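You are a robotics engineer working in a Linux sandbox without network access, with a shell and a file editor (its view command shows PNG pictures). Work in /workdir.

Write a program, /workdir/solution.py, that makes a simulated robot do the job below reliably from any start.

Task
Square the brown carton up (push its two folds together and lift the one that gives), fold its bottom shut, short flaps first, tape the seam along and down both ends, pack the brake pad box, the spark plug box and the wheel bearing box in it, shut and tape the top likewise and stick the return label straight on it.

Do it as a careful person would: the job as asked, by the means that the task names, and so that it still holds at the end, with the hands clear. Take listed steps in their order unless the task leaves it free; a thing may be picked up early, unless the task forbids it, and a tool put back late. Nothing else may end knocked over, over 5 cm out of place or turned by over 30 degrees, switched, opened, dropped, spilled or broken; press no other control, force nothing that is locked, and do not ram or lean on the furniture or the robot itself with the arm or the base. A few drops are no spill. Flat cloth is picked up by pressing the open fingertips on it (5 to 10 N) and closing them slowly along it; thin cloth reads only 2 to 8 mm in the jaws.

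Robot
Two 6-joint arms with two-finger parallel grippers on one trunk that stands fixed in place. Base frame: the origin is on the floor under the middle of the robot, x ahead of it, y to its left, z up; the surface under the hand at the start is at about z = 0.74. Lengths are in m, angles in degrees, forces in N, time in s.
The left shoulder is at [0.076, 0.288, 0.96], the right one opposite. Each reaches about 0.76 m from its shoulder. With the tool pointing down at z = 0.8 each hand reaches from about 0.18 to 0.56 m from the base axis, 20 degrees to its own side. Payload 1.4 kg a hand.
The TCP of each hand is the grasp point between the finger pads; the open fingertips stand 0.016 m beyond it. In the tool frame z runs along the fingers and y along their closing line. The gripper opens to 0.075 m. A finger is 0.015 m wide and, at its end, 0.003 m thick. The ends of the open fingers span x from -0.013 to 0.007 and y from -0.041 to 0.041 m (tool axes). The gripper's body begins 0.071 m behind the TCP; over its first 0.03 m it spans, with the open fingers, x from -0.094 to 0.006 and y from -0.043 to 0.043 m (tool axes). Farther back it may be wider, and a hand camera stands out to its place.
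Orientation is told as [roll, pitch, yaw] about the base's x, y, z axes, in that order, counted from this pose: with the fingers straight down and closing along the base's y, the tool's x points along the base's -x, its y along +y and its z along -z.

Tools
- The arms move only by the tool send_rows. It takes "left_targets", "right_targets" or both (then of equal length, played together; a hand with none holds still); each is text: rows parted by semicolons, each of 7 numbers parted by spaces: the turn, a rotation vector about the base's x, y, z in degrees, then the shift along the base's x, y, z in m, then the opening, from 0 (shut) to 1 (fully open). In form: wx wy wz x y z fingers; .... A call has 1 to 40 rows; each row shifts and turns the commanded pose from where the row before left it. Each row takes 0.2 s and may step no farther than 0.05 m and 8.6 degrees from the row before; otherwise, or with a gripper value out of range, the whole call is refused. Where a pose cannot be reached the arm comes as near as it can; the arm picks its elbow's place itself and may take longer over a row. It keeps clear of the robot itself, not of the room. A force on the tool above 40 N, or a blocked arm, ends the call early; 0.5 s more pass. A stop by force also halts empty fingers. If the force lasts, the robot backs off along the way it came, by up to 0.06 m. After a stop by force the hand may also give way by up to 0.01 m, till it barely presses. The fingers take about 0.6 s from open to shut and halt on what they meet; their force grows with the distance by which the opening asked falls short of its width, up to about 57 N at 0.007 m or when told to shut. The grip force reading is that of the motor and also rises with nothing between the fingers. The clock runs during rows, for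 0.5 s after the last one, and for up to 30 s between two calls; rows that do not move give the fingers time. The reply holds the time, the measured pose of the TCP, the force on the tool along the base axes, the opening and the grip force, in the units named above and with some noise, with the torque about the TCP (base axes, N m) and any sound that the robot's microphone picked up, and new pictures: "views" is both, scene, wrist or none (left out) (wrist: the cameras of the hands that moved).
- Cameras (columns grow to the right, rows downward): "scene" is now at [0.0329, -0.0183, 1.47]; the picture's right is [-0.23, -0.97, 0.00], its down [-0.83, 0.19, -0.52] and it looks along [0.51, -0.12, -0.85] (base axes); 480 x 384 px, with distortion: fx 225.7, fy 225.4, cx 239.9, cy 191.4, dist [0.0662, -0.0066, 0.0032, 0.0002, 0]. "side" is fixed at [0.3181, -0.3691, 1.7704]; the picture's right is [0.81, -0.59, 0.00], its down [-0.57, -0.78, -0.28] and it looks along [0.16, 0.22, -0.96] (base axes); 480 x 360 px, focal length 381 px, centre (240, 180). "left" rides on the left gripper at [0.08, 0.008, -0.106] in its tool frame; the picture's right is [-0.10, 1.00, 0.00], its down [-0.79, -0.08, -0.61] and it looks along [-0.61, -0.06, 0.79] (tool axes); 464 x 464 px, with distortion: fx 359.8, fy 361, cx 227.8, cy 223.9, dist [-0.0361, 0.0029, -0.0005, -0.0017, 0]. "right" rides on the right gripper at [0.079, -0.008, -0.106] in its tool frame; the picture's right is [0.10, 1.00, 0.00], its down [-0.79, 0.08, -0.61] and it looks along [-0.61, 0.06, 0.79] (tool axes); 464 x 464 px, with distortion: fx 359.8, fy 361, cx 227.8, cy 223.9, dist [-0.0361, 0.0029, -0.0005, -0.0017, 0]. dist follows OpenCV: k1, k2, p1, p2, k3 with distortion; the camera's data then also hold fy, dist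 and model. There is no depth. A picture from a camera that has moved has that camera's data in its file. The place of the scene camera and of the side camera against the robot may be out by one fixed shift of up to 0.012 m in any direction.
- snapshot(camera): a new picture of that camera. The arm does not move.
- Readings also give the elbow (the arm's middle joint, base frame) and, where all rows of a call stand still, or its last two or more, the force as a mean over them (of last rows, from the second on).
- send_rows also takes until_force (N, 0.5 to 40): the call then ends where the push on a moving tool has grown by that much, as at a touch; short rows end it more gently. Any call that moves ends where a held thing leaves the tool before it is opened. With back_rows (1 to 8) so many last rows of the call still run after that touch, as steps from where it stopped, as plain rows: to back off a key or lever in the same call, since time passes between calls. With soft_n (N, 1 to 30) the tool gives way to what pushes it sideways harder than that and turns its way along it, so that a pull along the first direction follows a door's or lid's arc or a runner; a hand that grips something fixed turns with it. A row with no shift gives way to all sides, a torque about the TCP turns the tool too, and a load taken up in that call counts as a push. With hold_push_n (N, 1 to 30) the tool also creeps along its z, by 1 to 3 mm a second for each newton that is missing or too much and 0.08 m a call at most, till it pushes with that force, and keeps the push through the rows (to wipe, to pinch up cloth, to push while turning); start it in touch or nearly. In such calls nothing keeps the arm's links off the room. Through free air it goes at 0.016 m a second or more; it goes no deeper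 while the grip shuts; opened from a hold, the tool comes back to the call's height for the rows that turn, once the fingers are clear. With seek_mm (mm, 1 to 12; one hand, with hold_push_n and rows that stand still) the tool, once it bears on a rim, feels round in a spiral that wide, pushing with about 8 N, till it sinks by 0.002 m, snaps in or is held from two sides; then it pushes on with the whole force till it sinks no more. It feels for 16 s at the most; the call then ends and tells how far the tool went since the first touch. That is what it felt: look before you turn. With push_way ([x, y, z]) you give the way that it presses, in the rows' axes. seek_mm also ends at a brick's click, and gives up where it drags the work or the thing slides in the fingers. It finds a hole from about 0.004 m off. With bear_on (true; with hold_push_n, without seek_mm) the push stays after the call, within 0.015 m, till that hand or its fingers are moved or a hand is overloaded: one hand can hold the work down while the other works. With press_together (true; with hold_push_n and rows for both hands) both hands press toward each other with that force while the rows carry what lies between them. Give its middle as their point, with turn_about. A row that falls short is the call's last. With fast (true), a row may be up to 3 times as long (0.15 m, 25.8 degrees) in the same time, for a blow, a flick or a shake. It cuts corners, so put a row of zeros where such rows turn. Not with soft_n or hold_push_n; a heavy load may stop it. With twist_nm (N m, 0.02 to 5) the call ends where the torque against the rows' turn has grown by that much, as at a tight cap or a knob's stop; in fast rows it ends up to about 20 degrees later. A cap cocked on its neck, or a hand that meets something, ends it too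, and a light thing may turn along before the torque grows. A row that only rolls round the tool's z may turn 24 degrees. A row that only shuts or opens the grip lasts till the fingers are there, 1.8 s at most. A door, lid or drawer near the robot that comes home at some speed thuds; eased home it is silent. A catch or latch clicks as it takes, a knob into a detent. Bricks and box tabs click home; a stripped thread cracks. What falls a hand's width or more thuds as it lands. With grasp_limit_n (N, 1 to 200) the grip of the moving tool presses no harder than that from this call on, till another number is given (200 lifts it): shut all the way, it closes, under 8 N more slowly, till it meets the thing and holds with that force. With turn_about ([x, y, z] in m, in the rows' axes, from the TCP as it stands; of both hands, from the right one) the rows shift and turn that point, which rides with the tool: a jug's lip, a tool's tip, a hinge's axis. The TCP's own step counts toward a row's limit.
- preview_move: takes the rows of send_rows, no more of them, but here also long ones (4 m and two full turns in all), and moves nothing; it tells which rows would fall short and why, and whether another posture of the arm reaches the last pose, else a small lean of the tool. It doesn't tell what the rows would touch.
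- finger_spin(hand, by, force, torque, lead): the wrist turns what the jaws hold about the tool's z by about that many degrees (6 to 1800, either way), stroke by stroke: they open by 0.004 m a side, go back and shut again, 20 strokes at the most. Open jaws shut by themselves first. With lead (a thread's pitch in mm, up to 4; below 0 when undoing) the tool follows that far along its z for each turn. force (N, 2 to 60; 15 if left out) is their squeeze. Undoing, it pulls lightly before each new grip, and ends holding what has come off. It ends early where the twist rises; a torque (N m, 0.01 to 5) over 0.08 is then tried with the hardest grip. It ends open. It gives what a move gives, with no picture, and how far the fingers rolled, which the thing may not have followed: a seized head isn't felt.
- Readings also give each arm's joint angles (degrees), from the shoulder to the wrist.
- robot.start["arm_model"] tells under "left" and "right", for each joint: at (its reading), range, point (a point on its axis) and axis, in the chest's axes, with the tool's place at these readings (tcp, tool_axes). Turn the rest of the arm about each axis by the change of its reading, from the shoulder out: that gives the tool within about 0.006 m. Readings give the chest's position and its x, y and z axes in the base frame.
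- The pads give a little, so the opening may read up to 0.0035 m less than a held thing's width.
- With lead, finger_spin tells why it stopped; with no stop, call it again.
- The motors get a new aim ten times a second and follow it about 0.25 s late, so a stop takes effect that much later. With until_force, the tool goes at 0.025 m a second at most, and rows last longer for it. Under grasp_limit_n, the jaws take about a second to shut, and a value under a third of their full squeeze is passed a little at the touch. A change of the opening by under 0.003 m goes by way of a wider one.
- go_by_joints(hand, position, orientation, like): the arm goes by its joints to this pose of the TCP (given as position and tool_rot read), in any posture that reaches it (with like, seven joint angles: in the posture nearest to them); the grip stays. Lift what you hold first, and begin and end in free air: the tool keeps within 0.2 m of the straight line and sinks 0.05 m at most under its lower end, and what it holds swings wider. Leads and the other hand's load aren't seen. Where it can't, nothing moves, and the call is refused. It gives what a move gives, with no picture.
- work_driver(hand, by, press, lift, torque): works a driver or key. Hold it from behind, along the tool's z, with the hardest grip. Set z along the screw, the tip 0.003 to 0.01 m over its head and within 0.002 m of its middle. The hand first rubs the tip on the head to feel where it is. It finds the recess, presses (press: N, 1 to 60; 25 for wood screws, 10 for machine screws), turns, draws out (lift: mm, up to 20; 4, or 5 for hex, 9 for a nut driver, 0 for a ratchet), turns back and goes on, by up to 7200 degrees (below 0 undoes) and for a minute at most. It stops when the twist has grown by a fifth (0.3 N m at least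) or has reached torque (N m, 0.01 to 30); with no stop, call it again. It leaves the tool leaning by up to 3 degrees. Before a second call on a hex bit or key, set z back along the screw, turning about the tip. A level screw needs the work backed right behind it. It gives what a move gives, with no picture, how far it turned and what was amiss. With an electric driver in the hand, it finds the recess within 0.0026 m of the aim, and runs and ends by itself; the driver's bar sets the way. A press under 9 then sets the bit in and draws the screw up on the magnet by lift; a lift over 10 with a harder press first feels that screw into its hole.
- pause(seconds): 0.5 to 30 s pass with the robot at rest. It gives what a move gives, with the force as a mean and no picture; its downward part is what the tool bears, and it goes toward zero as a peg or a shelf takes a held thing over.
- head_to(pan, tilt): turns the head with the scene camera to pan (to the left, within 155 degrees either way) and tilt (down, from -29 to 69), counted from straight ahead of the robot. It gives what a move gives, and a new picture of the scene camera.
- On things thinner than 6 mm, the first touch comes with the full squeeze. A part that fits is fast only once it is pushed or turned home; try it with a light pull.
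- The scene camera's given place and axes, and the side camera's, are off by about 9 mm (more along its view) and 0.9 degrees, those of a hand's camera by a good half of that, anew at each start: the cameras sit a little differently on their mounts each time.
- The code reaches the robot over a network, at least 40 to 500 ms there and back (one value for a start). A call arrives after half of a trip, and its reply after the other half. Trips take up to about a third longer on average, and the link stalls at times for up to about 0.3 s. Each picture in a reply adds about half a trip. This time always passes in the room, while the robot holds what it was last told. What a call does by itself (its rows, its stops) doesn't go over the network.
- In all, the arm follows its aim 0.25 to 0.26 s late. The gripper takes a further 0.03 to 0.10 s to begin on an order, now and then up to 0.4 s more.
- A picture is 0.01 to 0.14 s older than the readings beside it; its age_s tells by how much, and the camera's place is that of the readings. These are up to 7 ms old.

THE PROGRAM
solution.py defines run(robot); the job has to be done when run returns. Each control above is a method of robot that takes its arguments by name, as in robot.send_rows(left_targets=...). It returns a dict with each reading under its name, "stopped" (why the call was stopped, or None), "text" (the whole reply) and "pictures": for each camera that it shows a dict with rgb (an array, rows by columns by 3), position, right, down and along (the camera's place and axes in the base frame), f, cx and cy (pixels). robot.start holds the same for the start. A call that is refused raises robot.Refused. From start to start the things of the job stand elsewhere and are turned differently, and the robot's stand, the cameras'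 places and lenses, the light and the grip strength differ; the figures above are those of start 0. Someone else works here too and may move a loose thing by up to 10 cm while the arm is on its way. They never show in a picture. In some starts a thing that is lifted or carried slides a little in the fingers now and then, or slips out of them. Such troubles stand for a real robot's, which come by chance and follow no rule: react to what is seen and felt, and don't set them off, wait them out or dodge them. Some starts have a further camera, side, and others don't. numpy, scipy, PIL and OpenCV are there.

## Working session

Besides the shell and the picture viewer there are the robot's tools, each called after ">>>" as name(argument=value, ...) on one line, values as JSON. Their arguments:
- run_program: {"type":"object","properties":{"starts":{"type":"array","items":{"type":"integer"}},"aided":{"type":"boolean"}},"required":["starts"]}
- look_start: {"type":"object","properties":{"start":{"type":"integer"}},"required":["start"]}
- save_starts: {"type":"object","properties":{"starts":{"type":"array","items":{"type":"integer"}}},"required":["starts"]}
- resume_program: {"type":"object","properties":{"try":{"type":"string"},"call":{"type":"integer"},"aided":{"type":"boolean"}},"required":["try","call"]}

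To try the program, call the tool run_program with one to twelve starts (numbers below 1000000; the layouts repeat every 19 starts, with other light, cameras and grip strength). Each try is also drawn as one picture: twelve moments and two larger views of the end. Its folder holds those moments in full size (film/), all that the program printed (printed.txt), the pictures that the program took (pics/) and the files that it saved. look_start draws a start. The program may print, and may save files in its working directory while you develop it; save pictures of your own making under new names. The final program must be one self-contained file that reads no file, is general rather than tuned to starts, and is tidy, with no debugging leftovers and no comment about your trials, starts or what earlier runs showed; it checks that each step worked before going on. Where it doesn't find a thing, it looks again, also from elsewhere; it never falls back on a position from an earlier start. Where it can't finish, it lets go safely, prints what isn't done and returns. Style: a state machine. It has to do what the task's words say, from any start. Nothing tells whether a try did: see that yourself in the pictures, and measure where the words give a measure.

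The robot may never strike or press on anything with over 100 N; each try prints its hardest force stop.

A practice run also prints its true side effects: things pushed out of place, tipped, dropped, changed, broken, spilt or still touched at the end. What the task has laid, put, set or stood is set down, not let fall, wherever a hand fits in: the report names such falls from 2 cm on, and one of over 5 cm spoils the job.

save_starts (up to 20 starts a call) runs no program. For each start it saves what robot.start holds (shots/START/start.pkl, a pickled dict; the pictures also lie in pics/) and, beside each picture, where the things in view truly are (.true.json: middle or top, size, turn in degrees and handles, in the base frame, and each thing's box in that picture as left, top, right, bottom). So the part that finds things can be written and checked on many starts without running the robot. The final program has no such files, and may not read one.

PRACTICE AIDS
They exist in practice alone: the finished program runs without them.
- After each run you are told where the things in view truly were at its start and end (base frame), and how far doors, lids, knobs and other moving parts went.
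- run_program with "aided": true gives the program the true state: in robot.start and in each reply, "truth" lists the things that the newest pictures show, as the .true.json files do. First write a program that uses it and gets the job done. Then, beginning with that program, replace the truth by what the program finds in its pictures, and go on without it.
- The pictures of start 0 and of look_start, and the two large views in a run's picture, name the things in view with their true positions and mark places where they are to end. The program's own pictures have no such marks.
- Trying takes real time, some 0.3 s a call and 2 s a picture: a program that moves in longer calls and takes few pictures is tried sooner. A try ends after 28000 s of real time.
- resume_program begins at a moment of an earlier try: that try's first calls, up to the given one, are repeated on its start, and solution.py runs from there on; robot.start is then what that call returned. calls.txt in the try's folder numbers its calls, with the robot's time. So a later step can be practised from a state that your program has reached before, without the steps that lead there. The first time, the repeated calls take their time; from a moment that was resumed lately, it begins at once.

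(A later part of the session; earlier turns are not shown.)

```bash
cd /workdir && sed -n 441,860p src/e_job.py
```

```text
        body.follow({h: [on_flap(h, a) for a in (90, 70, 46)] + [on_flap(h, 46, gap=0.025)] for h in HANDS}, step=0.015)
        carton.flaps[2:] = 48, 48
        return 'take_gun' if min(self.see_carton().flaps[2:]) > 35 else 'fold_short'

    # ------------------------------------------------------------ states: taping

    def gun_holding(self, gun, force=0 * Z):
        """The command under which the gun in the right hand is at this pose and its roller exerts that force."""
        return self.body.upheld('right', compose(gun, self.grasp), [(gun[0] + gun[1] @ ROLLER, force)])

    def grasp_worth(self, guns, grasp):
        """For each list of gun poses, how well the right hand can have this grasp at all of them."""
        p, R = (np.array([[compose(gun, grasp)[k] for gun in way] for way in guns]) for k in (0, 1))
        return self.body.worth('right', p, R, [self.obstacles(without=['gun']) + [self.carton.hull()]] * p.shape[1], 0.75, margin=0.01)

    def pick_gun(self, grasp):
        body = self.body
        p, R = compose(self.gun, grasp)
        body.bring({'right': (p + 0.08 * Z + 0.02 * R[:, 0], R, 0.75)}, self.everything())
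        self.gun = self.eyes.gun_close_by(self.eyes.look('right'), self.gun)
        self.gun_home = self.gun_home or self.gun
        p, R = compose(self.gun, grasp)
        body.track([{'right': (p + height * Z, R)} for height in (0.055, 0.04, 0.015, 0, 0)], step=0.02)
        body.grip('right', 0, grasp_limit_n=200, rest=1)
        if not 0.012 < body.width('right') < 0.035:
            raise Trouble('the hand missed the handle of the tape gun')
        self.grasp, self.gun_place, self.gun = grasp, self.gun, None
        body.hold('right', grasp, GUN_SPHERES, GUN_WEIGHT)
        body.follow({'right': [self.gun_holding((self.gun_place[0] + height * Z, self.gun_place[1])) for height in (0.0, 0.04)]}, step=0.015)

    def check_grasp(self):
        self.grasp = self.eyes.gun_in_hand(self.eyes.look('right'), self.grasp)
        self.body.hold('right', self.grasp, GUN_SPHERES, GUN_WEIGHT)

    def put_gun(self, gun):
        body = self.body
        body.travel('right', compose((gun[0] + 0.04 * Z, gun[1]), self.grasp), self.everything())
        with suppress(Unseen):
            self.check_grasp()
        body.follow({'right': [self.gun_holding((gun[0] + 0.01 * Z, gun[1])), compose((gun[0] - 0.004 * Z, gun[1]), self.grasp)]}, step=0.01)
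        body.grip('right', 0.75)
        body.forget_load('right')
        self.grasp, self.gun = None, gun
        body.shift({'right': 0.07 * Z}, step=0.02)

    def see_gun(self):
        self.park()
        self.gun = self.eyes.gun(self.eyes.look(screens=self.carton.blocks()))
        return self.gun

    def move_gun(self, goal):
        grasps = [gun_grasp(pitch, backward) for backward in (False, True) for pitch in (20, 30, 10, 40)]
        self.pick_gun(max(grasps, key=lambda grasp: min(self.grasp_worth([[self.gun, goal]], grasp)[0], 0.8)))
        self.put_gun(goal)

    def gun_rest(self):
        """A place near its own where the gun lies so that the hand can take it both ways round."""
        hub, axes = self.gun_home or self.gun
        middle, blocks = hub + axes @ GUN_MIDDLE, [self.things['stand'], Block(vec(self.work_x, -0.2, TABLE), np.eye(3), vec(0.15, 0.19, 0.2))]
        guns = [(middle + vec(x, y, 0) - yawed(toward) @ GUN_MIDDLE, yawed(toward))
                for toward in range(35, 80, 8) for x in np.arange(-0.09, 0.04, 0.03) for y in np.arange(-0.09, 0.07, 0.03)]
        worth = np.minimum(*(self.grasp_worth([[gun] for gun in guns], gun_grasp(20, backward)) for backward in (True, False)))
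        for k, gun in enumerate(guns):
            spots = np.vstack([outline(block) for block in gun_blocks(gun)])
            room = min(distance_to(spots, block).min() for block in blocks)
            beyond = max(0, middle[1] - 0.02 - gun[0][1]) + max(0, self.work_x - 0.02 - gun[0][0])
            worth[k] = min(worth[k], room / 0.02) - 2 * np.linalg.norm(gun[0] - hub) - 10 * beyond
        return guns[np.argmax(worth)]

    def take_gun(self):
        """Taping needs the hand's camera on the side of the gun's head; the wrist reaches that only once the gun is turned."""
        if not self.is_at('taping', 0.025, 5):
            return self.shift_carton('taping', 'take_gun')
        gun = self.see_gun()
        if self.grasp_worth([[gun]], gun_grasp(20, True))[0] < 0.6:
            self.move_gun(self.gun_rest())
            return 'take_gun'
        self.pick_gun(gun_grasp(20, True))
        return 'tape'

    def gun_at(self, station, height, lean, carton=None):
        """The gun with its roller over that station of the seam, at a height above the flaps."""
        carton = carton or self.carton
        return gun_rolling(carton.at(station, 0, TOP + height), carton.axes[:, 0], lean)

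    def roll(self, station, height, lean, force=0 * Z, times=1):
        """Move the roller toward a place, learning what the arm lags behind. Returns its station and height."""
        body, arm, gun = self.body, self.body.arms['right'], self.gun_at(station, height, lean)
        for _ in range(times):
            body.follow({'right': arm.chain(arm.angles(*self.gun_holding(gun, force))[0] + self.lag)[:2]}, step=0.012, swing=4)
            held = compose(body.pose('right'), invert(self.grasp))
            roller = held[0] + held[1] @ ROLLER
            miss = gun[0] + gun[1] @ ROLLER - roller
            give = unit(force) * (miss @ unit(force)) if force.any() else 0
            error = arm.angles(*compose((gun[0] - give, gun[1]), self.grasp))[0] - arm.angles(*body.pose('right'))[0]
            self.lag = self.lag + 0.6 * error * min(1, 0.012 / np.linalg.norm(miss - give + 1e-9))
            if np.linalg.norm(miss - give) < 0.005:
                break
        return (self.carton.axes.T @ (roller - self.carton.at(0, 0, TOP)))[[0, 2]]

    def roll_on_wall(self, station, heights, lean):
        """Roll over an end wall, and once more and harder unless the tape is heard to come off the roll. Returns the push."""
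        inward, rips = -np.sign(station) * self.carton.axes[:, 0], self.body.sounds['rip']
        for push in (6.5 * inward, 9 * inward):
            for share, height in [(0.3, heights[0]), (0.65, heights[0])] + [(1, height) for height in heights]:
                if abs(self.roll(station, height, lean, share * push)[0]) < abs(station) - 0.022:
                    raise Trouble('the carton gives way to the roller')
            if self.body.sounds['rip'] > rips:
                return push
            self.roll(1.08 * station, heights[0], lean, times=4)
        raise Trouble('no tape comes off the roll')

    def tape(self):
        """Roll up the right end wall and along half the seam, while the left hand holds both long flaps down."""
        body, carton = self.body, self.carton

        def on_seam(height, force, opening=0.5, back=0.0):
            return (*body.bearing('left', carton.at(0.08 + back, 0, TOP + height), carton.end_on(0, 43), -force * Z), opening)

        self.approach({'right': compose(self.gun_at(-0.175, -0.045, -20), self.grasp), 'left': on_seam(0.08, 0, 1)})
        body.follow({'left': [on_seam(0.045, 4, 1), on_seam(0.02, 9, 1), on_seam(0.005, 13, 0.8), on_seam(0, 15)]}, step=0.012)
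        carton.flaps, self.lag = [90] * 4, np.zeros(6)
        self.check_grasp()
        self.roll(-0.165, -0.045, -20, times=5)
        self.roll(-0.15, -0.045, -20, times=2)
        push = self.roll_on_wall(-0.136, (-0.045, -0.036, -0.027, -0.018), -20)
        self.roll(-0.138, -0.01, -18, 0.3 * push)
        for way in ((-0.142, 0.008, -10), (-0.137, 0.018, 0), (-0.127, 0.022, 8), (-0.112, 0.02, 15)):
            self.roll(*way)
        self.check_grasp()
        for station in np.arange(-0.105, -0.02, 0.018):
            self.roll(station, ROLLER_RADIUS, 16, -7 * Z)
        body.follow({'left': on_seam(0.03, 0, back=0.04)}, step=0.02)
        return 'tape_end'

    def pin(self, carton, grasp):
        """How the left hand best pins the carton down beside the seam while the gun passes: worth, fingertips and tool axes."""
        body, arm = self.body, self.body.arms['left']
        R = np.tile(leanings(range(20, 71, 10), range(-150, -59, 15), (0, 45, -45, 90, -90)), (3, 1, 1))
        tips = np.repeat([carton.at(station, -0.06, TOP) for station in (0.02, 0.06, 0.095)], len(R) // 3, 0)
        p = behind(tips, R)
        q, share = arm.yielding(p, R, [(tips, -PINNING * Z)])
        worth = np.minimum(share, 2 * body.worth('left', p[:, None], R[:, None], [self.obstacles() + [carton.trunk()]], 0, margin=0.01))
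        for way in ((0.03, 0.01, 32), (0.1, 0.01, 48), (0.148, 0, 60), (0.136, -0.052, 60)):
            other = compose(self.gun_at(*way, carton), grasp)
            gaps = [body.gaps('left', angles, [], 0, other)[0] for angles in (arm.angles(p, R)[0], q)]
            worth = np.min([worth, gaps[0][:, 14:].min(1) / 0.015, gaps[0][:, 38:].min(1) / 0.045, gaps[1][:, 38:].min(1) / 0.045], axis=0)
        k = np.argmax(worth - 0.5 * np.abs((tips - carton.centre) @ carton.axes[:, 0] - 0.06))
        print('   pin', worth[k].round(2), share[k].round(2), (carton.axes.T @ (tips[k] - carton.centre)).round(2), Rotation.from_matrix(R[k] @ DOWN).as_euler('ZYZ', degrees=True).round())  # DEV
        return worth[k], tips[k], R[k]

    def tape_end(self):
        """Roll on along the seam and down the left end wall, and tip the gun there till it cuts the tape."""
        body = self.body
        _, tip, R = self.pin(self.carton, self.grasp)
        body.bring({'left': (behind(tip + 0.03 * Z, R), R, 0)}, self.everything())
        body.track([{'left': (behind(tip + 0.015 * Z, R), R)}] * 2, step=0.015)
        body.follow({'left': [body.bearing('left', tip, R, -force * Z) for force in (6, 14, PINNING)]}, step=0.015)
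        self.check_grasp()
        for station, lean in ((-0.012, 22), (0.01, 28), (0.035, 32), (0.06, 36), (0.08, 42), (0.095, 46), (0.106, 50)):
            rise = self.roll(station, ROLLER_RADIUS, lean, -7 * Z)[1] - ROLLER_RADIUS
        for station, height, lean in ((0.12, 0.014, 53), (0.135, 0.014, 57), (0.147, 0.004, 60)):
            self.roll(station, rise + height, lean)
        self.check_grasp()
        self.roll(0.147, rise - 0.018, 60, times=6)
        push = self.roll_on_wall(0.136, rise - vec(0.018, 0.027, 0.036, 0.045, 0.052), 60)
        for lean, share in ((52, 1), (43, 0.8), (34, 0.6)):
            self.roll(0.136, rise - 0.052, lean, share * push)
        for way in ((0.15, -0.052, 31), (0.165, -0.05, 29), (0.185, -0.04, 27)):
            self.roll(*way)
        body.follow({'left': (behind(tip + 0.05 * Z, R), R)}, step=0.02)
        body.bring({'left': PARKED['left']}, self.everything())
        self.put_gun(self.gun_place)
        return 'check_tape'

    def check_tape(self):
        """The tape has to lie on both long flaps and on both end walls."""
        carton, top = self.see_carton(), HEIGHT / 2 + CARD
        shares = [self.eyes.taped(self.eyes.look(), carton, np.array([carton.at(x, y, top) for x in np.linspace(-0.1, 0.1, 15) for y in (-0.007, 0.007)]))]
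        for h in HANDS:
            wall = np.array([carton.at(SIDE[h] * (LENGTH / 2 + CARD), y, top - z) for z in (0.012, 0.018, 0.024, 0.03) for y in (-0.008, 0, 0.008)])
            shares.append(self.eyes.taped(self.look_at(h, wall.mean(0), -SIDE[h] * carton.axes[:, 0] - 0.5 * Z, 0.22), carton, wall))
        print('   tape', np.round(shares, 2))  # DEV
        if min(shares) < 0.7:
            return 'take_gun'
        return 'turn_over' if self.face == 'bottom' else 'return_gun'

    def return_gun(self):
        gun, home = self.see_gun(), self.gun_home
        if np.linalg.norm(gun[0] + gun[1] @ GUN_MIDDLE - home[0] - home[1] @ GUN_MIDDLE) < 0.025 and np.linalg.norm(turn_of(gun[1] @ home[1].T)) < 15:
            return 'take_label'
        self.move_gun(home)
        return 'return_gun'

    # ------------------------------------------------------------ states: turning over and packing

    def turn_over(self):
        """Tip the carton away from the robot twice, so that it stands on its taped bottom."""
        carton = self.carton
        if self.face == 'bottom':
            if not self.is_at('turning', 0.04, 10):
                return self.shift_carton('turning', 'turn_over')
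            carton = self.carton = Carton(carton.centre, carton.axes @ turn(180 * X), legs=False)
            self.face = 'top'
        if carton.axes[2, 2] > 0.5:
            return 'pack'
        if carton.axes[2, 2] < -0.5:
            self.carry(carton.settled(*self.places['turning'][:2], yawed(90) @ turn(-90 * X)))
        else:
            self.carry_by_flap(self.place('packing'))
        self.see_carton()
        return 'turn_over'

    def box_grasps(self, box, lean):
        """The tool's poses in the axes of a box, each with those axes turned so that the tool leans toward their -x."""
        R = leaning(180, lean)
        turns = (0, 180, 90, -90) if box.half[0] < 0.03 else (0, 180)
        return (behind((0.008 - box.half[2]) * Z, R), R), [(box.centre, box.axes @ yawed(angle)) for angle in turns]

    def reach_for(self, name, lean):
        """The best of a box's grasps with that lean: its worth, the grasp and the box's pose."""
        grasp, poses = self.box_grasps(self.things[name], lean)
        p, R = (np.array([[compose((centre + height * Z, axes), grasp)[k] for height in (0, 0.07)] for centre, axes in poses]) for k in (0, 1))
        blocks = [block for block in self.everything() if block is not self.things[name]]
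        worth = self.body.worth('left', p, R, [blocks] * 2, 1.0, margin=0.008)
        return worth.max(), grasp, poses[np.argmax(worth)]

    def pick_box(self, name, lean):
        """Take a box with the left hand, looking again from close by. Returns the grasp and where the box was."""
        body = self.body
        _, grasp, pose = self.reach_for(name, lean)
        p, R = compose(pose, grasp)
        body.bring({'left': (p + 0.08 * Z + 0.035 * R[:, 0], R, 1)}, self.everything())
        box = self.eyes.box_close_by(self.eyes.look('left'), name, Block(*pose, BOXES[name]))
        p, R = compose(box, grasp)
        body.track([{'left': (p + height * Z, R)} for height in (0.055, 0.04, 0.018, 0.003, 0)], step=0.02)
        body.grip('left', 0, grasp_limit_n=35, rest=1)
        if abs(body.width('left') - 2 * box.half[1]) > 0.008:
            raise Trouble('the hand missed the %s box' % name)
        del self.things[name]
        self.held = name, grasp, box
        body.hold('left', grasp, block_spheres(box.half), BOX_WEIGHT)
        body.track([{'left': (p + height * Z, R)} for height in (0.02, 0.045)], step=0.015)
        return grasp, box

    def set_aside(self, name, grasp, box):
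        """Set the held box down on a free spot to the left of the work."""
        spots = np.array([vec(x, y, box.centre[2]) for x in np.arange(0.22, 0.6, 0.02) for y in np.arange(0.08, 0.44, 0.02)])
        places = [Block(spot, yawed(degrees) @ box.axes, box.half) for spot in spots[self.eyes.within_table(spots) > 0.04] for degrees in range(-90, 91, 30)]
        blocks, outlines = self.everything(), np.array([outline(place) for place in places])
        room = np.min([distance_to(outlines, block).min(1) for block in blocks] + [distance_to(outlines, self.work_area()).min(1) + 0.02], axis=0)
        room = np.minimum(room, [self.eyes.within_table(points[::8]).min() + 0.015 for points in outlines])
        p, R = (np.array([[compose(place, grasp)[k]] for place in places]) for k in (0, 1))
        worth = np.minimum(self.body.worth('left', p + 0.012 * Z, R, [blocks], 1.0, margin=0.008), room / 0.04)
        k = np.argmax(np.minimum(worth, 0.8) - np.linalg.norm(p[:, 0] - box.centre, axis=1) - 0.05 * np.abs(R[:, 0] - box.axes @ grasp[1]).sum((1, 2)))
        print('   aside', name, places[k].centre.round(3), worth[k].round(2))  # DEV
        self.lower_box([(p[k, 0] + height * Z, R[k, 0]) for height in (0.06, 0.035, 0.015, -0.002)], 2 * box.half[1])
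        self.things[name] = standing(box.half, places[k])

    def lower_box(self, way, width):
        """Lower the held box along a way, let go of it at the end, and draw the hand back the same way."""
        body = self.body
        body.travel('left', way[0], self.everything())
        body.track([{'left': pose} for pose in way[:1] + way[:-1] + [(way[-1][0] + 0.006 * Z, way[-1][1])]], step=0.02)
        body.follow({'left': way[-1]}, step=0.006, rest=1)
        body.grip('left', (width + 0.009) / 0.075)
        body.forget_load('left')
        self.held = None
        body.follow({'left': way[-2::-1]}, step=0.02)

    def pack(self):
        """Set the next box down toward the right end, where it leaves the left short flap room to swing in."""
        names = [name for name in BERTHS if name in self.things]
        if not names:
            return 'fold_short'
        if not self.is_at('packing', 0.03, 15):
            return self.shift_carton('packing', 'pack')
        body, carton, name = self.body, self.carton, names[0]
        half, (lane, floor, tilt) = self.things[name].half, BERTHS[name]
        blocks, axes, plans = self.everything(), carton.axes @ turn(tilt * X), []
        opening = (2 * half[1] + 0.008) / 0.075
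        for lean in BOX_LEANS:
            reach, grasp, _ = self.reach_for(name, lean)
            berths = [compose((carton.at(station, lane, 0.008 - HEIGHT / 2 + floor + np.abs(axes[2]) @ half), axes), grasp) for station in (-0.025, -0.035, -0.045, -0.055)]
            worth = body.worth('left', *(np.array([[pose[k]] for pose in berths]) for k in (0, 1)), [blocks], opening, margin=0.008)
            plans.append((min(worth.max(), 0.7) + min(reach, 0.7) - abs(lean - 22) / 200, lean, berths[np.argmax(worth)], worth.max(), reach))
        _, lean, berth, *rest = max(plans, key=lambda plan: plan[0])
        print('   pack', name, lean, np.round(rest, 2))  # DEV
        self.pick_box(name, lean)
        self.lower_box(body.climb('left', berth, self.everything(), TABLE + 0.235, opening)[::-1], 2 * half[1])
        self.see_carton()
        return 'pack'

    # ------------------------------------------------------------ states: the label

    def laying(self, station, height, lane, dip, flip):
        """The left hand's pose when it holds the label over the carton, the label pointing to the right end."""
        R = label_pinch(self.carton.axes @ yawed(180), dip, flip)
        return behind(self.carton.at(station, lane, HEIGHT / 2 + CARD + height), R), R

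    def take_label(self):
        """Pinch the end of the label that juts out, and peel it off the feeder."""
        if not self.is_at('taping', 0.05, 20):
            return self.shift_carton('taping', 'take_label')
        body, feeder = self.body, self.things['feeder']
        label = self.eyes.label_close_by(self.look_at('left', label_on(feeder).centre, 0.4 * feeder.axes[:, 0] - Z, 0.22), feeder)

        def pinching(dip, flip, back=0.0, height=0.0):
            R = label_pinch(label.axes, dip, flip)
            return behind(label.centre + label.axes @ vec(0.017 - LABEL[0] - back, 0, height - 0.002), R), R

        def worth(dip, flip):
            way = [pinching(dip, flip, back) for back in (0, 0.05)] + [self.laying(station, 0.006, LABEL_LANE, 30, flip) for station in (0.04, 0.1)]
            return min(body.worth('left', *(np.array([[pose[k] for pose in way]]) for k in (0, 1)), [self.obstacles()] * 4, 0.35, margin=0.008)[0], 0.7)

        dip, self.flip = max(((dip, flip) for dip in (30, 35, 40, 45) for flip in (1, -1)), key=lambda option: worth(*option))
        print('   label', dip, self.flip, worth(dip, self.flip), label.centre - label_on(feeder).centre)  # DEV
        body.bring({'left': (*pinching(dip, self.flip, 0.055), 0.35)}, self.everything())
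        if self.eyes.has_left(self.eyes.look(), [feeder._replace(half=0.85 * FEEDER)]):
            raise Trouble('the label feeder has been moved')
        lag = body.track([{'left': pinching(dip, self.flip, back)} for back in (0.045, 0.04, 0.03, 0.015, 0, 0)], step=0.015)
        body.grip('left', 0, grasp_limit_n=200, rest=2)
        peeling = ((0.005, 0.005), (0.012, 0.015), (0.025, 0.03), (0.04, 0.05), (0.06, 0.08), (0.07, 0.11))
        body.track([{'left': pinching(dip, self.flip, *way)} for way in peeling], loads=lag, step=0.01)
        if body.width('left') < 0.00015:
            raise Trouble('the hand missed the label')
        body.load['left'] = np.array([(0, 0, 0.05, 0.04), (0, 0, 0.1, 0.04)])
        return 'stick_label'

    def stick_label(self):
        """Lay the label beside the seam from its free end on, press that end, let go of the other, and dab it all down."""
        body, carton, top = self.body, self.carton, HEIGHT / 2 + CARD
        R = self.best_axes('right', leanings((30, 40, 20), heading(carton.axes[:, 0]) + vec(0, -20, -40, 20), (0, 90, -90)),
                           [carton.at(station, LABEL_LANE, top + 0.005) for station in (-0.045, 0.045)], self.obstacles(), 0.5)

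        def laying(station, height):
            return {'left': self.laying(station, height, LABEL_LANE, 30, self.flip)}

        def dabbing(station, height, force=0.0):
            return (*body.bearing('right', carton.at(station, LABEL_LANE, top + height), R, -force * Z), 0.5)

        self.approach({**laying(0.012, 0.12), 'right': dabbing(-0.11, 0.08)})
        body.forget_load('left')
        lowering = ((0.012, 0.1), (0.012, 0.085), (0.012, 0.07), (0.015, 0.06), (0.024, 0.045), (0.031, 0.03), (0.036, 0.015), (0.038, 0.006))
        lag = body.track([laying(*way) for way in lowering], step=0.01)
        for station in (-0.045, -0.02):
            body.follow({'right': [dabbing(station, 0.025), dabbing(station, 0, 8)]}, step=0.01, rest=1)
        body.grip('left', 0.15, rest=1)
        body.track([laying(*way) for way in ((0.05, 0.008), (0.065, 0.01), (0.08, 0.015), (0.11, 0.03), (0.14, 0.06))], loads=lag, step=0.01)
        body.bring({'left': PARKED['left']}, self.everything())
        for last, station in ((-0.02, 0.005), (0.005, 0.028), (0.028, 0.047)):
            body.follow({'right': [dabbing(last, 0.02), dabbing(station, 0.02), dabbing(station, 0, 8)]}, step=0.01, rest=1)
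        body.follow({'right': dabbing(0.047, 0.05)}, step=0.02)
        return 'check_label'

    def check_label(self):
        carton = self.see_carton()
        label = self.eyes.label_on_carton(self.eyes.look(), carton, LABEL_LANE)
        print('The label lies %.0f degrees off the seam.' % wrap(heading(label.axes[:, 0]) - heading(carton.axes[:, 0]), 180))
        return 'done'

    # ------------------------------------------------------------ the machine

    def step(self, state):
        """Run one state. A trouble leads to recovery, and a state that keeps failing leads to giving up."""
        self.visits[state] += 1
        if self.visits[state] > MOST_VISITS or self.failures[state] > MOST_FAILURES:
            return 'give_up'
        try:
            return getattr(self, state)()
        except Trouble as trouble:
            print('Trouble in %s: %s.' % (state, trouble))
            self.failures[state] += 1
            if state != 'recover':
                self.interrupted = state
            return 'recover'

    def withdraw(self):
        """Get the hands out of what they were doing, and set down what they still hold."""
        body = self.body
        if self.grasp and body.width('right') < 0.01:
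            self.grasp, self.gun = None, self.gun_place
            body.forget_load('right')
        if self.held and body.width('left') < 0.02:
            self.things[self.held[0]], self.held = self.held[2], None
            body.forget_load('left')
        body.follow({h: body.pose(h) for h in HANDS}, step=0.015)
        for h, holding in zip(HANDS, (self.held, self.grasp)):
            if not holding and body.opening[h] < 0.1 and body.width(h) > 0.0002:
                body.grip(h, 0.8, grasp_limit_n=200)
            body.back_out(h, self.everything())
        if self.grasp:
            self.put_gun(self.gun_place)
        if self.held:
            self.set_aside(*self.held)
        self.park()
        for h in HANDS:
            body.settle(h)

    def recover(self):
        self.withdraw()
        if self.carton:
            self.see_carton()
        elif self.work_x:
            self.see_blank()
        return {'square': 'straighten', 'tape': 'take_gun', 'tape_end': 'check_tape', 'stick_label': 'take_label'}.get(self.interrupted, self.interrupted)

    def give_up(self):
        with suppress(Trouble):
            self.withdraw()
        print('Not done: everything from the step "%s" on, at the %s of the carton.' % (self.interrupted, self.face))
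        return 'done'


def run(robot):
    body = Body(robot)
    job, state = Job(body, Eyes(body)), 'survey'
    while state != 'done':
        state = job.step(state)
```

```bash
cd /workdir && cat src/c_model.py
```

```text
# ---------------------------------------------------------------- the carton

LENGTH, WIDTH, HEIGHT, FLAP, CARD = 0.24, 0.17, 0.101, 0.085, 0.004
TOP = HEIGHT / 2 + 0.003


class Carton:
    """The squared carton. Its axes run along the seam, across it, and toward the end that is worked on."""

    def __init__(self, centre, axes, flaps=(0, 0, 0, 0), legs=True):
        self.centre, self.axes, self.flaps, self.legs = centre, axes, list(flaps), legs

    def at(self, *local):
        return self.centre + self.axes @ vec(*local)

    def hinge(self, i):
        """Middle of a flap's hinge, the way out from its wall, and half its length; 0 and 1 are the short flaps."""
        sign, long = 1 - 2 * (i % 2), i > 1
        out = sign * self.axes[:, int(long)]
        middle = self.centre + out * (WIDTH if long else LENGTH) / 2 + self.axes[:, 2] * (HEIGHT / 2 - (0 if long else CARD))
        return middle, out, (LENGTH if long else WIDTH - 2 * CARD) / 2

    def flap_axes(self, i, angle):
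        """The way from hinge to edge of a flap that is folded by angle, and the normal of its outer face."""
        out, up, a = self.hinge(i)[1], self.axes[:, 2], math.radians(angle)
        return up * math.cos(a) - out * math.sin(a), out * math.cos(a) + up * math.sin(a)

    def flap_block(self, i, angle):
        middle, _, half = self.hinge(i)
        along, normal = self.flap_axes(i, angle)
        return Block(middle + along * FLAP / 2, np.column_stack([along, normal, np.cross(along, normal)]), vec(FLAP / 2, CARD / 2, half))

    def trunk(self):
        legs = FLAP if self.legs else 0
        return Block(self.at(0, 0, -legs / 2), self.axes, vec(LENGTH + CARD, WIDTH + CARD, HEIGHT + CARD + legs) / 2)

    def walls(self):
        _, _, half = self.trunk()
        depth = self.trunk().centre
        return [Block(depth + s * self.axes[:, k] * (half[k] - CARD / 2), self.axes, np.where(np.arange(3) == k, CARD / 2, half))
                for k in (0, 1) for s in (1, -1)]

    def blocks(self, hollow=False, without=()):
        flaps = [self.flap_block(i, a) for i, a in enumerate(self.flaps) if i not in without]
        return flaps + (self.walls() if hollow else [self.trunk()])

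    def plates(self, shear=0.0):
        """The flaps, walls and legs or floor as the cameras see them, with the end walls out of square by shear."""
        up, ends, flaps, rest = self.axes[:, 2], self.axes @ yawed(shear), [], []
        for i, angle in enumerate(np.radians(self.flaps)):
            sign, span, drop = 1 - 2 * (i % 2), LENGTH if i > 1 else WIDTH, HEIGHT / 2 - CARD * (i < 2)
            out = sign * (self.axes[:, 1] if i > 1 else ends[:, 0])
            middle = self.centre + sign * (ends[:, 1] * WIDTH if i > 1 else self.axes[:, 0] * LENGTH) / 2
            wall = np.column_stack([up, out, np.cross(up, out)])
            flap, half = wall @ yawed(-math.degrees(angle)), vec(FLAP, CARD, span - 2 * CARD) / 2
            flaps.append(Block(middle + up * drop + flap @ (half * (1, 1, 0)), flap, half))
            rest.append(Block(middle + out * CARD / 2, wall, vec(HEIGHT, CARD, span) / 2))
            rest += [Block(middle + out * CARD / 2 - up * (drop + FLAP / 2), wall, half)] * self.legs
        return flaps + rest + [Block(self.at(0, 0, -HEIGHT / 2), self.axes, vec(LENGTH, WIDTH, CARD) / 2)] * (not self.legs)

    def hull(self):
        """One block round all of it."""
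        rise = FLAP * math.cos(math.radians(min(min(self.flaps), 90)))
        centre, axes, half = self.trunk()
        return Block(centre + axes[:, 2] * rise / 2, axes, half + Z * rise / 2)

    def moved(self, centre, axes):
        return Carton(centre, axes, self.flaps, self.legs)

    def settled(self, x, y, axes):
        """The carton with these axes, resting on the table at (x, y)."""
        trial = self.moved(vec(x, y, 0), axes)
        centre, _, half = trial.hull()
        return self.moved(vec(x, y, TABLE - centre[2] + np.abs(axes[2]) @ half), axes)

    def way_to(self, goal, count, lift):
        """Poses on the way to goal that stay that far above the table."""
        swing, way = turn_of(goal.axes @ self.axes.T), []
        for k in np.linspace(0, 1, count):
            low = self.settled(*(self.centre + k * (goal.centre - self.centre))[:2], turn(k * swing) @ self.axes)
            way.append(low.moved(low.centre + lift * Z, low.axes))
        return [self] + way + [goal]

    def touching(self, i, angle, R, radius, station=0.0):
        """Where the fingertips are when fingers with axes R lie against the outer face of a flap."""
        along, normal = self.flap_axes(i, angle)
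        outline = (FINGER_OUTLINE - TIP * Z) @ R.T
        standoff = np.where(radius + outline @ along <= FLAP, CARD / 2 - outline @ normal, -1).max()
        return self.hinge(i)[0] + station * self.axes[:, int(i < 2)] + radius * along + standoff * normal

    def end_on(self, i, tilt):
        """Tool axes that lean in over an end wall, with the jaws across the seam."""
        out = self.hinge(i)[1]
        z = -Z * math.cos(math.radians(tilt)) - out * math.sin(math.radians(tilt))
        y = np.cross(out, Z)
        return np.column_stack([np.cross(y, z), y, z])


def finger_outline():
    """Points along the edges of the shut fingers, in tool axes."""
    z, knots = np.linspace(TIP, -0.06, 26), [-TIP, 0.002, 0.018, 0.035, 0.06]
    back = np.interp(-z, knots, [-0.010, -0.021, -0.038, -0.056, -0.086])
    thick = np.interp(-z, knots, [0.003, 0.008, 0.013, 0.021, 0.036])
    return np.vstack([np.column_stack([x + 0 * z, s * k * thick, z]) for x, k in ((back, 0.8), (0.006, 1)) for s in (1, -1)])


FINGER_OUTLINE = finger_outline()
Blank = namedtuple('Blank', 'fold axes angle')
Blank.__doc__ = """The carton before it is square: the middle of its left fold on the table, axes with x from the right
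fold to the left one, and the angle by which its narrow walls have risen."""


def blank_block(blank):
    lean, rise = WIDTH * math.cos(math.radians(blank.angle)), WIDTH * math.sin(math.radians(blank.angle)) + 0.008
    left, right = max(0, -lean), -LENGTH - max(0, lean)
    return Block(blank.fold + blank.axes @ vec((left + right) / 2, 0, rise / 2), blank.axes, vec(left - right, HEIGHT + 2 * FLAP, rise) / 2)


def blank_plates(blank):
    """The four walls, each with its flaps."""
    rising = blank.axes @ turn(blank.angle * Y)
    low, rise = blank.fold + CARD / 2 * Z, -WIDTH * rising[:, 0]
    along, over = -LENGTH * blank.axes[:, 0], CARD * rising[:, 2] * math.cos(math.radians(blank.angle))
    wide, narrow = vec(LENGTH, HEIGHT + 2 * FLAP + 0.002, CARD) / 2, vec(WIDTH, HEIGHT + 2 * FLAP - 0.006, CARD) / 2
    return [Block(low + along / 2, blank.axes, wide), Block(low + along + rise / 2, rising, narrow),
            Block(low + over + rise / 2, rising, narrow), Block(low + over + rise + along / 2, blank.axes, wide)]


def nudged(pose, x):
    """A pose shifted by x[0] and x[1] on the table and turned by x[2] degrees."""
    return pose[0] + vec(x[0], x[1], 0), yawed(x[2]) @ pose[1]


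# ---------------------------------------------------------------- the other things

BOXES = {'spark': vec(0.09, 0.048, 0.026) / 2, 'brake': vec(0.105, 0.054, 0.034) / 2, 'bearing': vec(0.054, 0.054, 0.024) / 2}
FEEDER, LABEL, STAND = vec(0.118, 0.12, 0.075) / 2, vec(0.114, 0.076, 0.0004) / 2, vec(0.193, 0.42, 0.265) / 2


def standing(half, pose):
    """The block of that size that stands on the table at a pose."""
    return Block(vec(pose[0][0], pose[0][1], TABLE + half[2]), pose[1], half)


def label_on(feeder):
    """The label on its feeder; it juts out toward the feeder's -x."""
    return Block(feeder.centre + feeder.axes @ vec(-0.026, 0, FEEDER[2]), feeder.axes, LABEL)


def label_pinch(axes, dip, flip):
    """Tool axes that reach along the x of these axes, dipping by that angle, with the jaws above and below the label."""
    z = vec(math.cos(math.radians(dip)), 0, -math.sin(math.radians(dip)))
    return axes @ np.column_stack([flip * Y, np.cross(z, flip * Y), z])


def sheet_on(stand, depth=0.002):
    """The leaflet that leans on its stand, as a slab that reaches that far back."""
    axes = stand.axes @ turn(25 * Y)
    return Block(stand.centre - 0.03 * stand.axes[:, 0] + depth / 2 * axes[:, 0], axes, vec(depth / 2, STAND[1], 0.146))


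ROLLER, ROLLER_RADIUS, GUN_MIDDLE, GUN_WEIGHT = vec(0.103, -0.058, 0), 0.01, vec(-0.0365, -0.0085, 0), 3.6
GUN_SPHERES = np.array([(0.03 * math.cos(a), 0.03 * math.sin(a), 0, 0.033) for a in np.arange(6) * math.pi / 3]
                       + [(0.105, -0.058, w, 0.013) for w in (-0.015, 0.015)] + [(0.07, -0.035, 0, 0.028)]
                       + [(u, -0.027, 0, 0.017) for u in (-0.12, -0.145, -0.172)])


def gun_blocks(gun):
    """A gun's pose is its hub, and axes with x from the handle to the head and z along the hub."""
    return [Block(gun[0] + gun[1] @ vec(0.03, -0.005, 0), gun[1], vec(0.087, 0.062, 0.029)),
            Block(gun[0] + gun[1] @ vec(-0.124, -0.027, 0), gun[1], vec(0.064, 0.011, 0.017))]


def disc(centre, axes, radius, half_height, sides):
    """Blocks that make up a regular prism."""
    half = vec(radius, radius * math.tan(math.pi / sides), half_height)
    return [Block(centre, axes @ yawed(angle), half) for angle in np.arange(0, 180, 360 / sides)]


def gun_handle(gun):
    return Block(gun[0] + gun[1] @ vec(-0.124, -0.027, 0), gun[1], vec(0.064, 0.0095, 0.015))


def gun_red_parts(gun):
    """The handle and the upper cap of the hub, as the gun lies on either side."""
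    return [gun_handle(gun)] + disc(gun[0] + 0.024 * Z, gun[1], 0.0365, 0.001, 12)


def gun_grasp(pitch, backward):
    """The tool's pose in the gun's axes."""
    return vec(-0.09, -0.027, -0.004), tool(0, -pitch, 0) @ yawed(180 * backward)


def gun_rolling(roller, way, lean):
    """The gun upright on its roller, its handle leaning by that many degrees along the way."""
    along = -Z * math.cos(math.radians(lean)) - way * math.sin(math.radians(lean))
    hub = np.cross(Z, way)
    axes = np.column_stack([along, np.cross(hub, along), hub])
    return roller - axes @ ROLLER, axes
```

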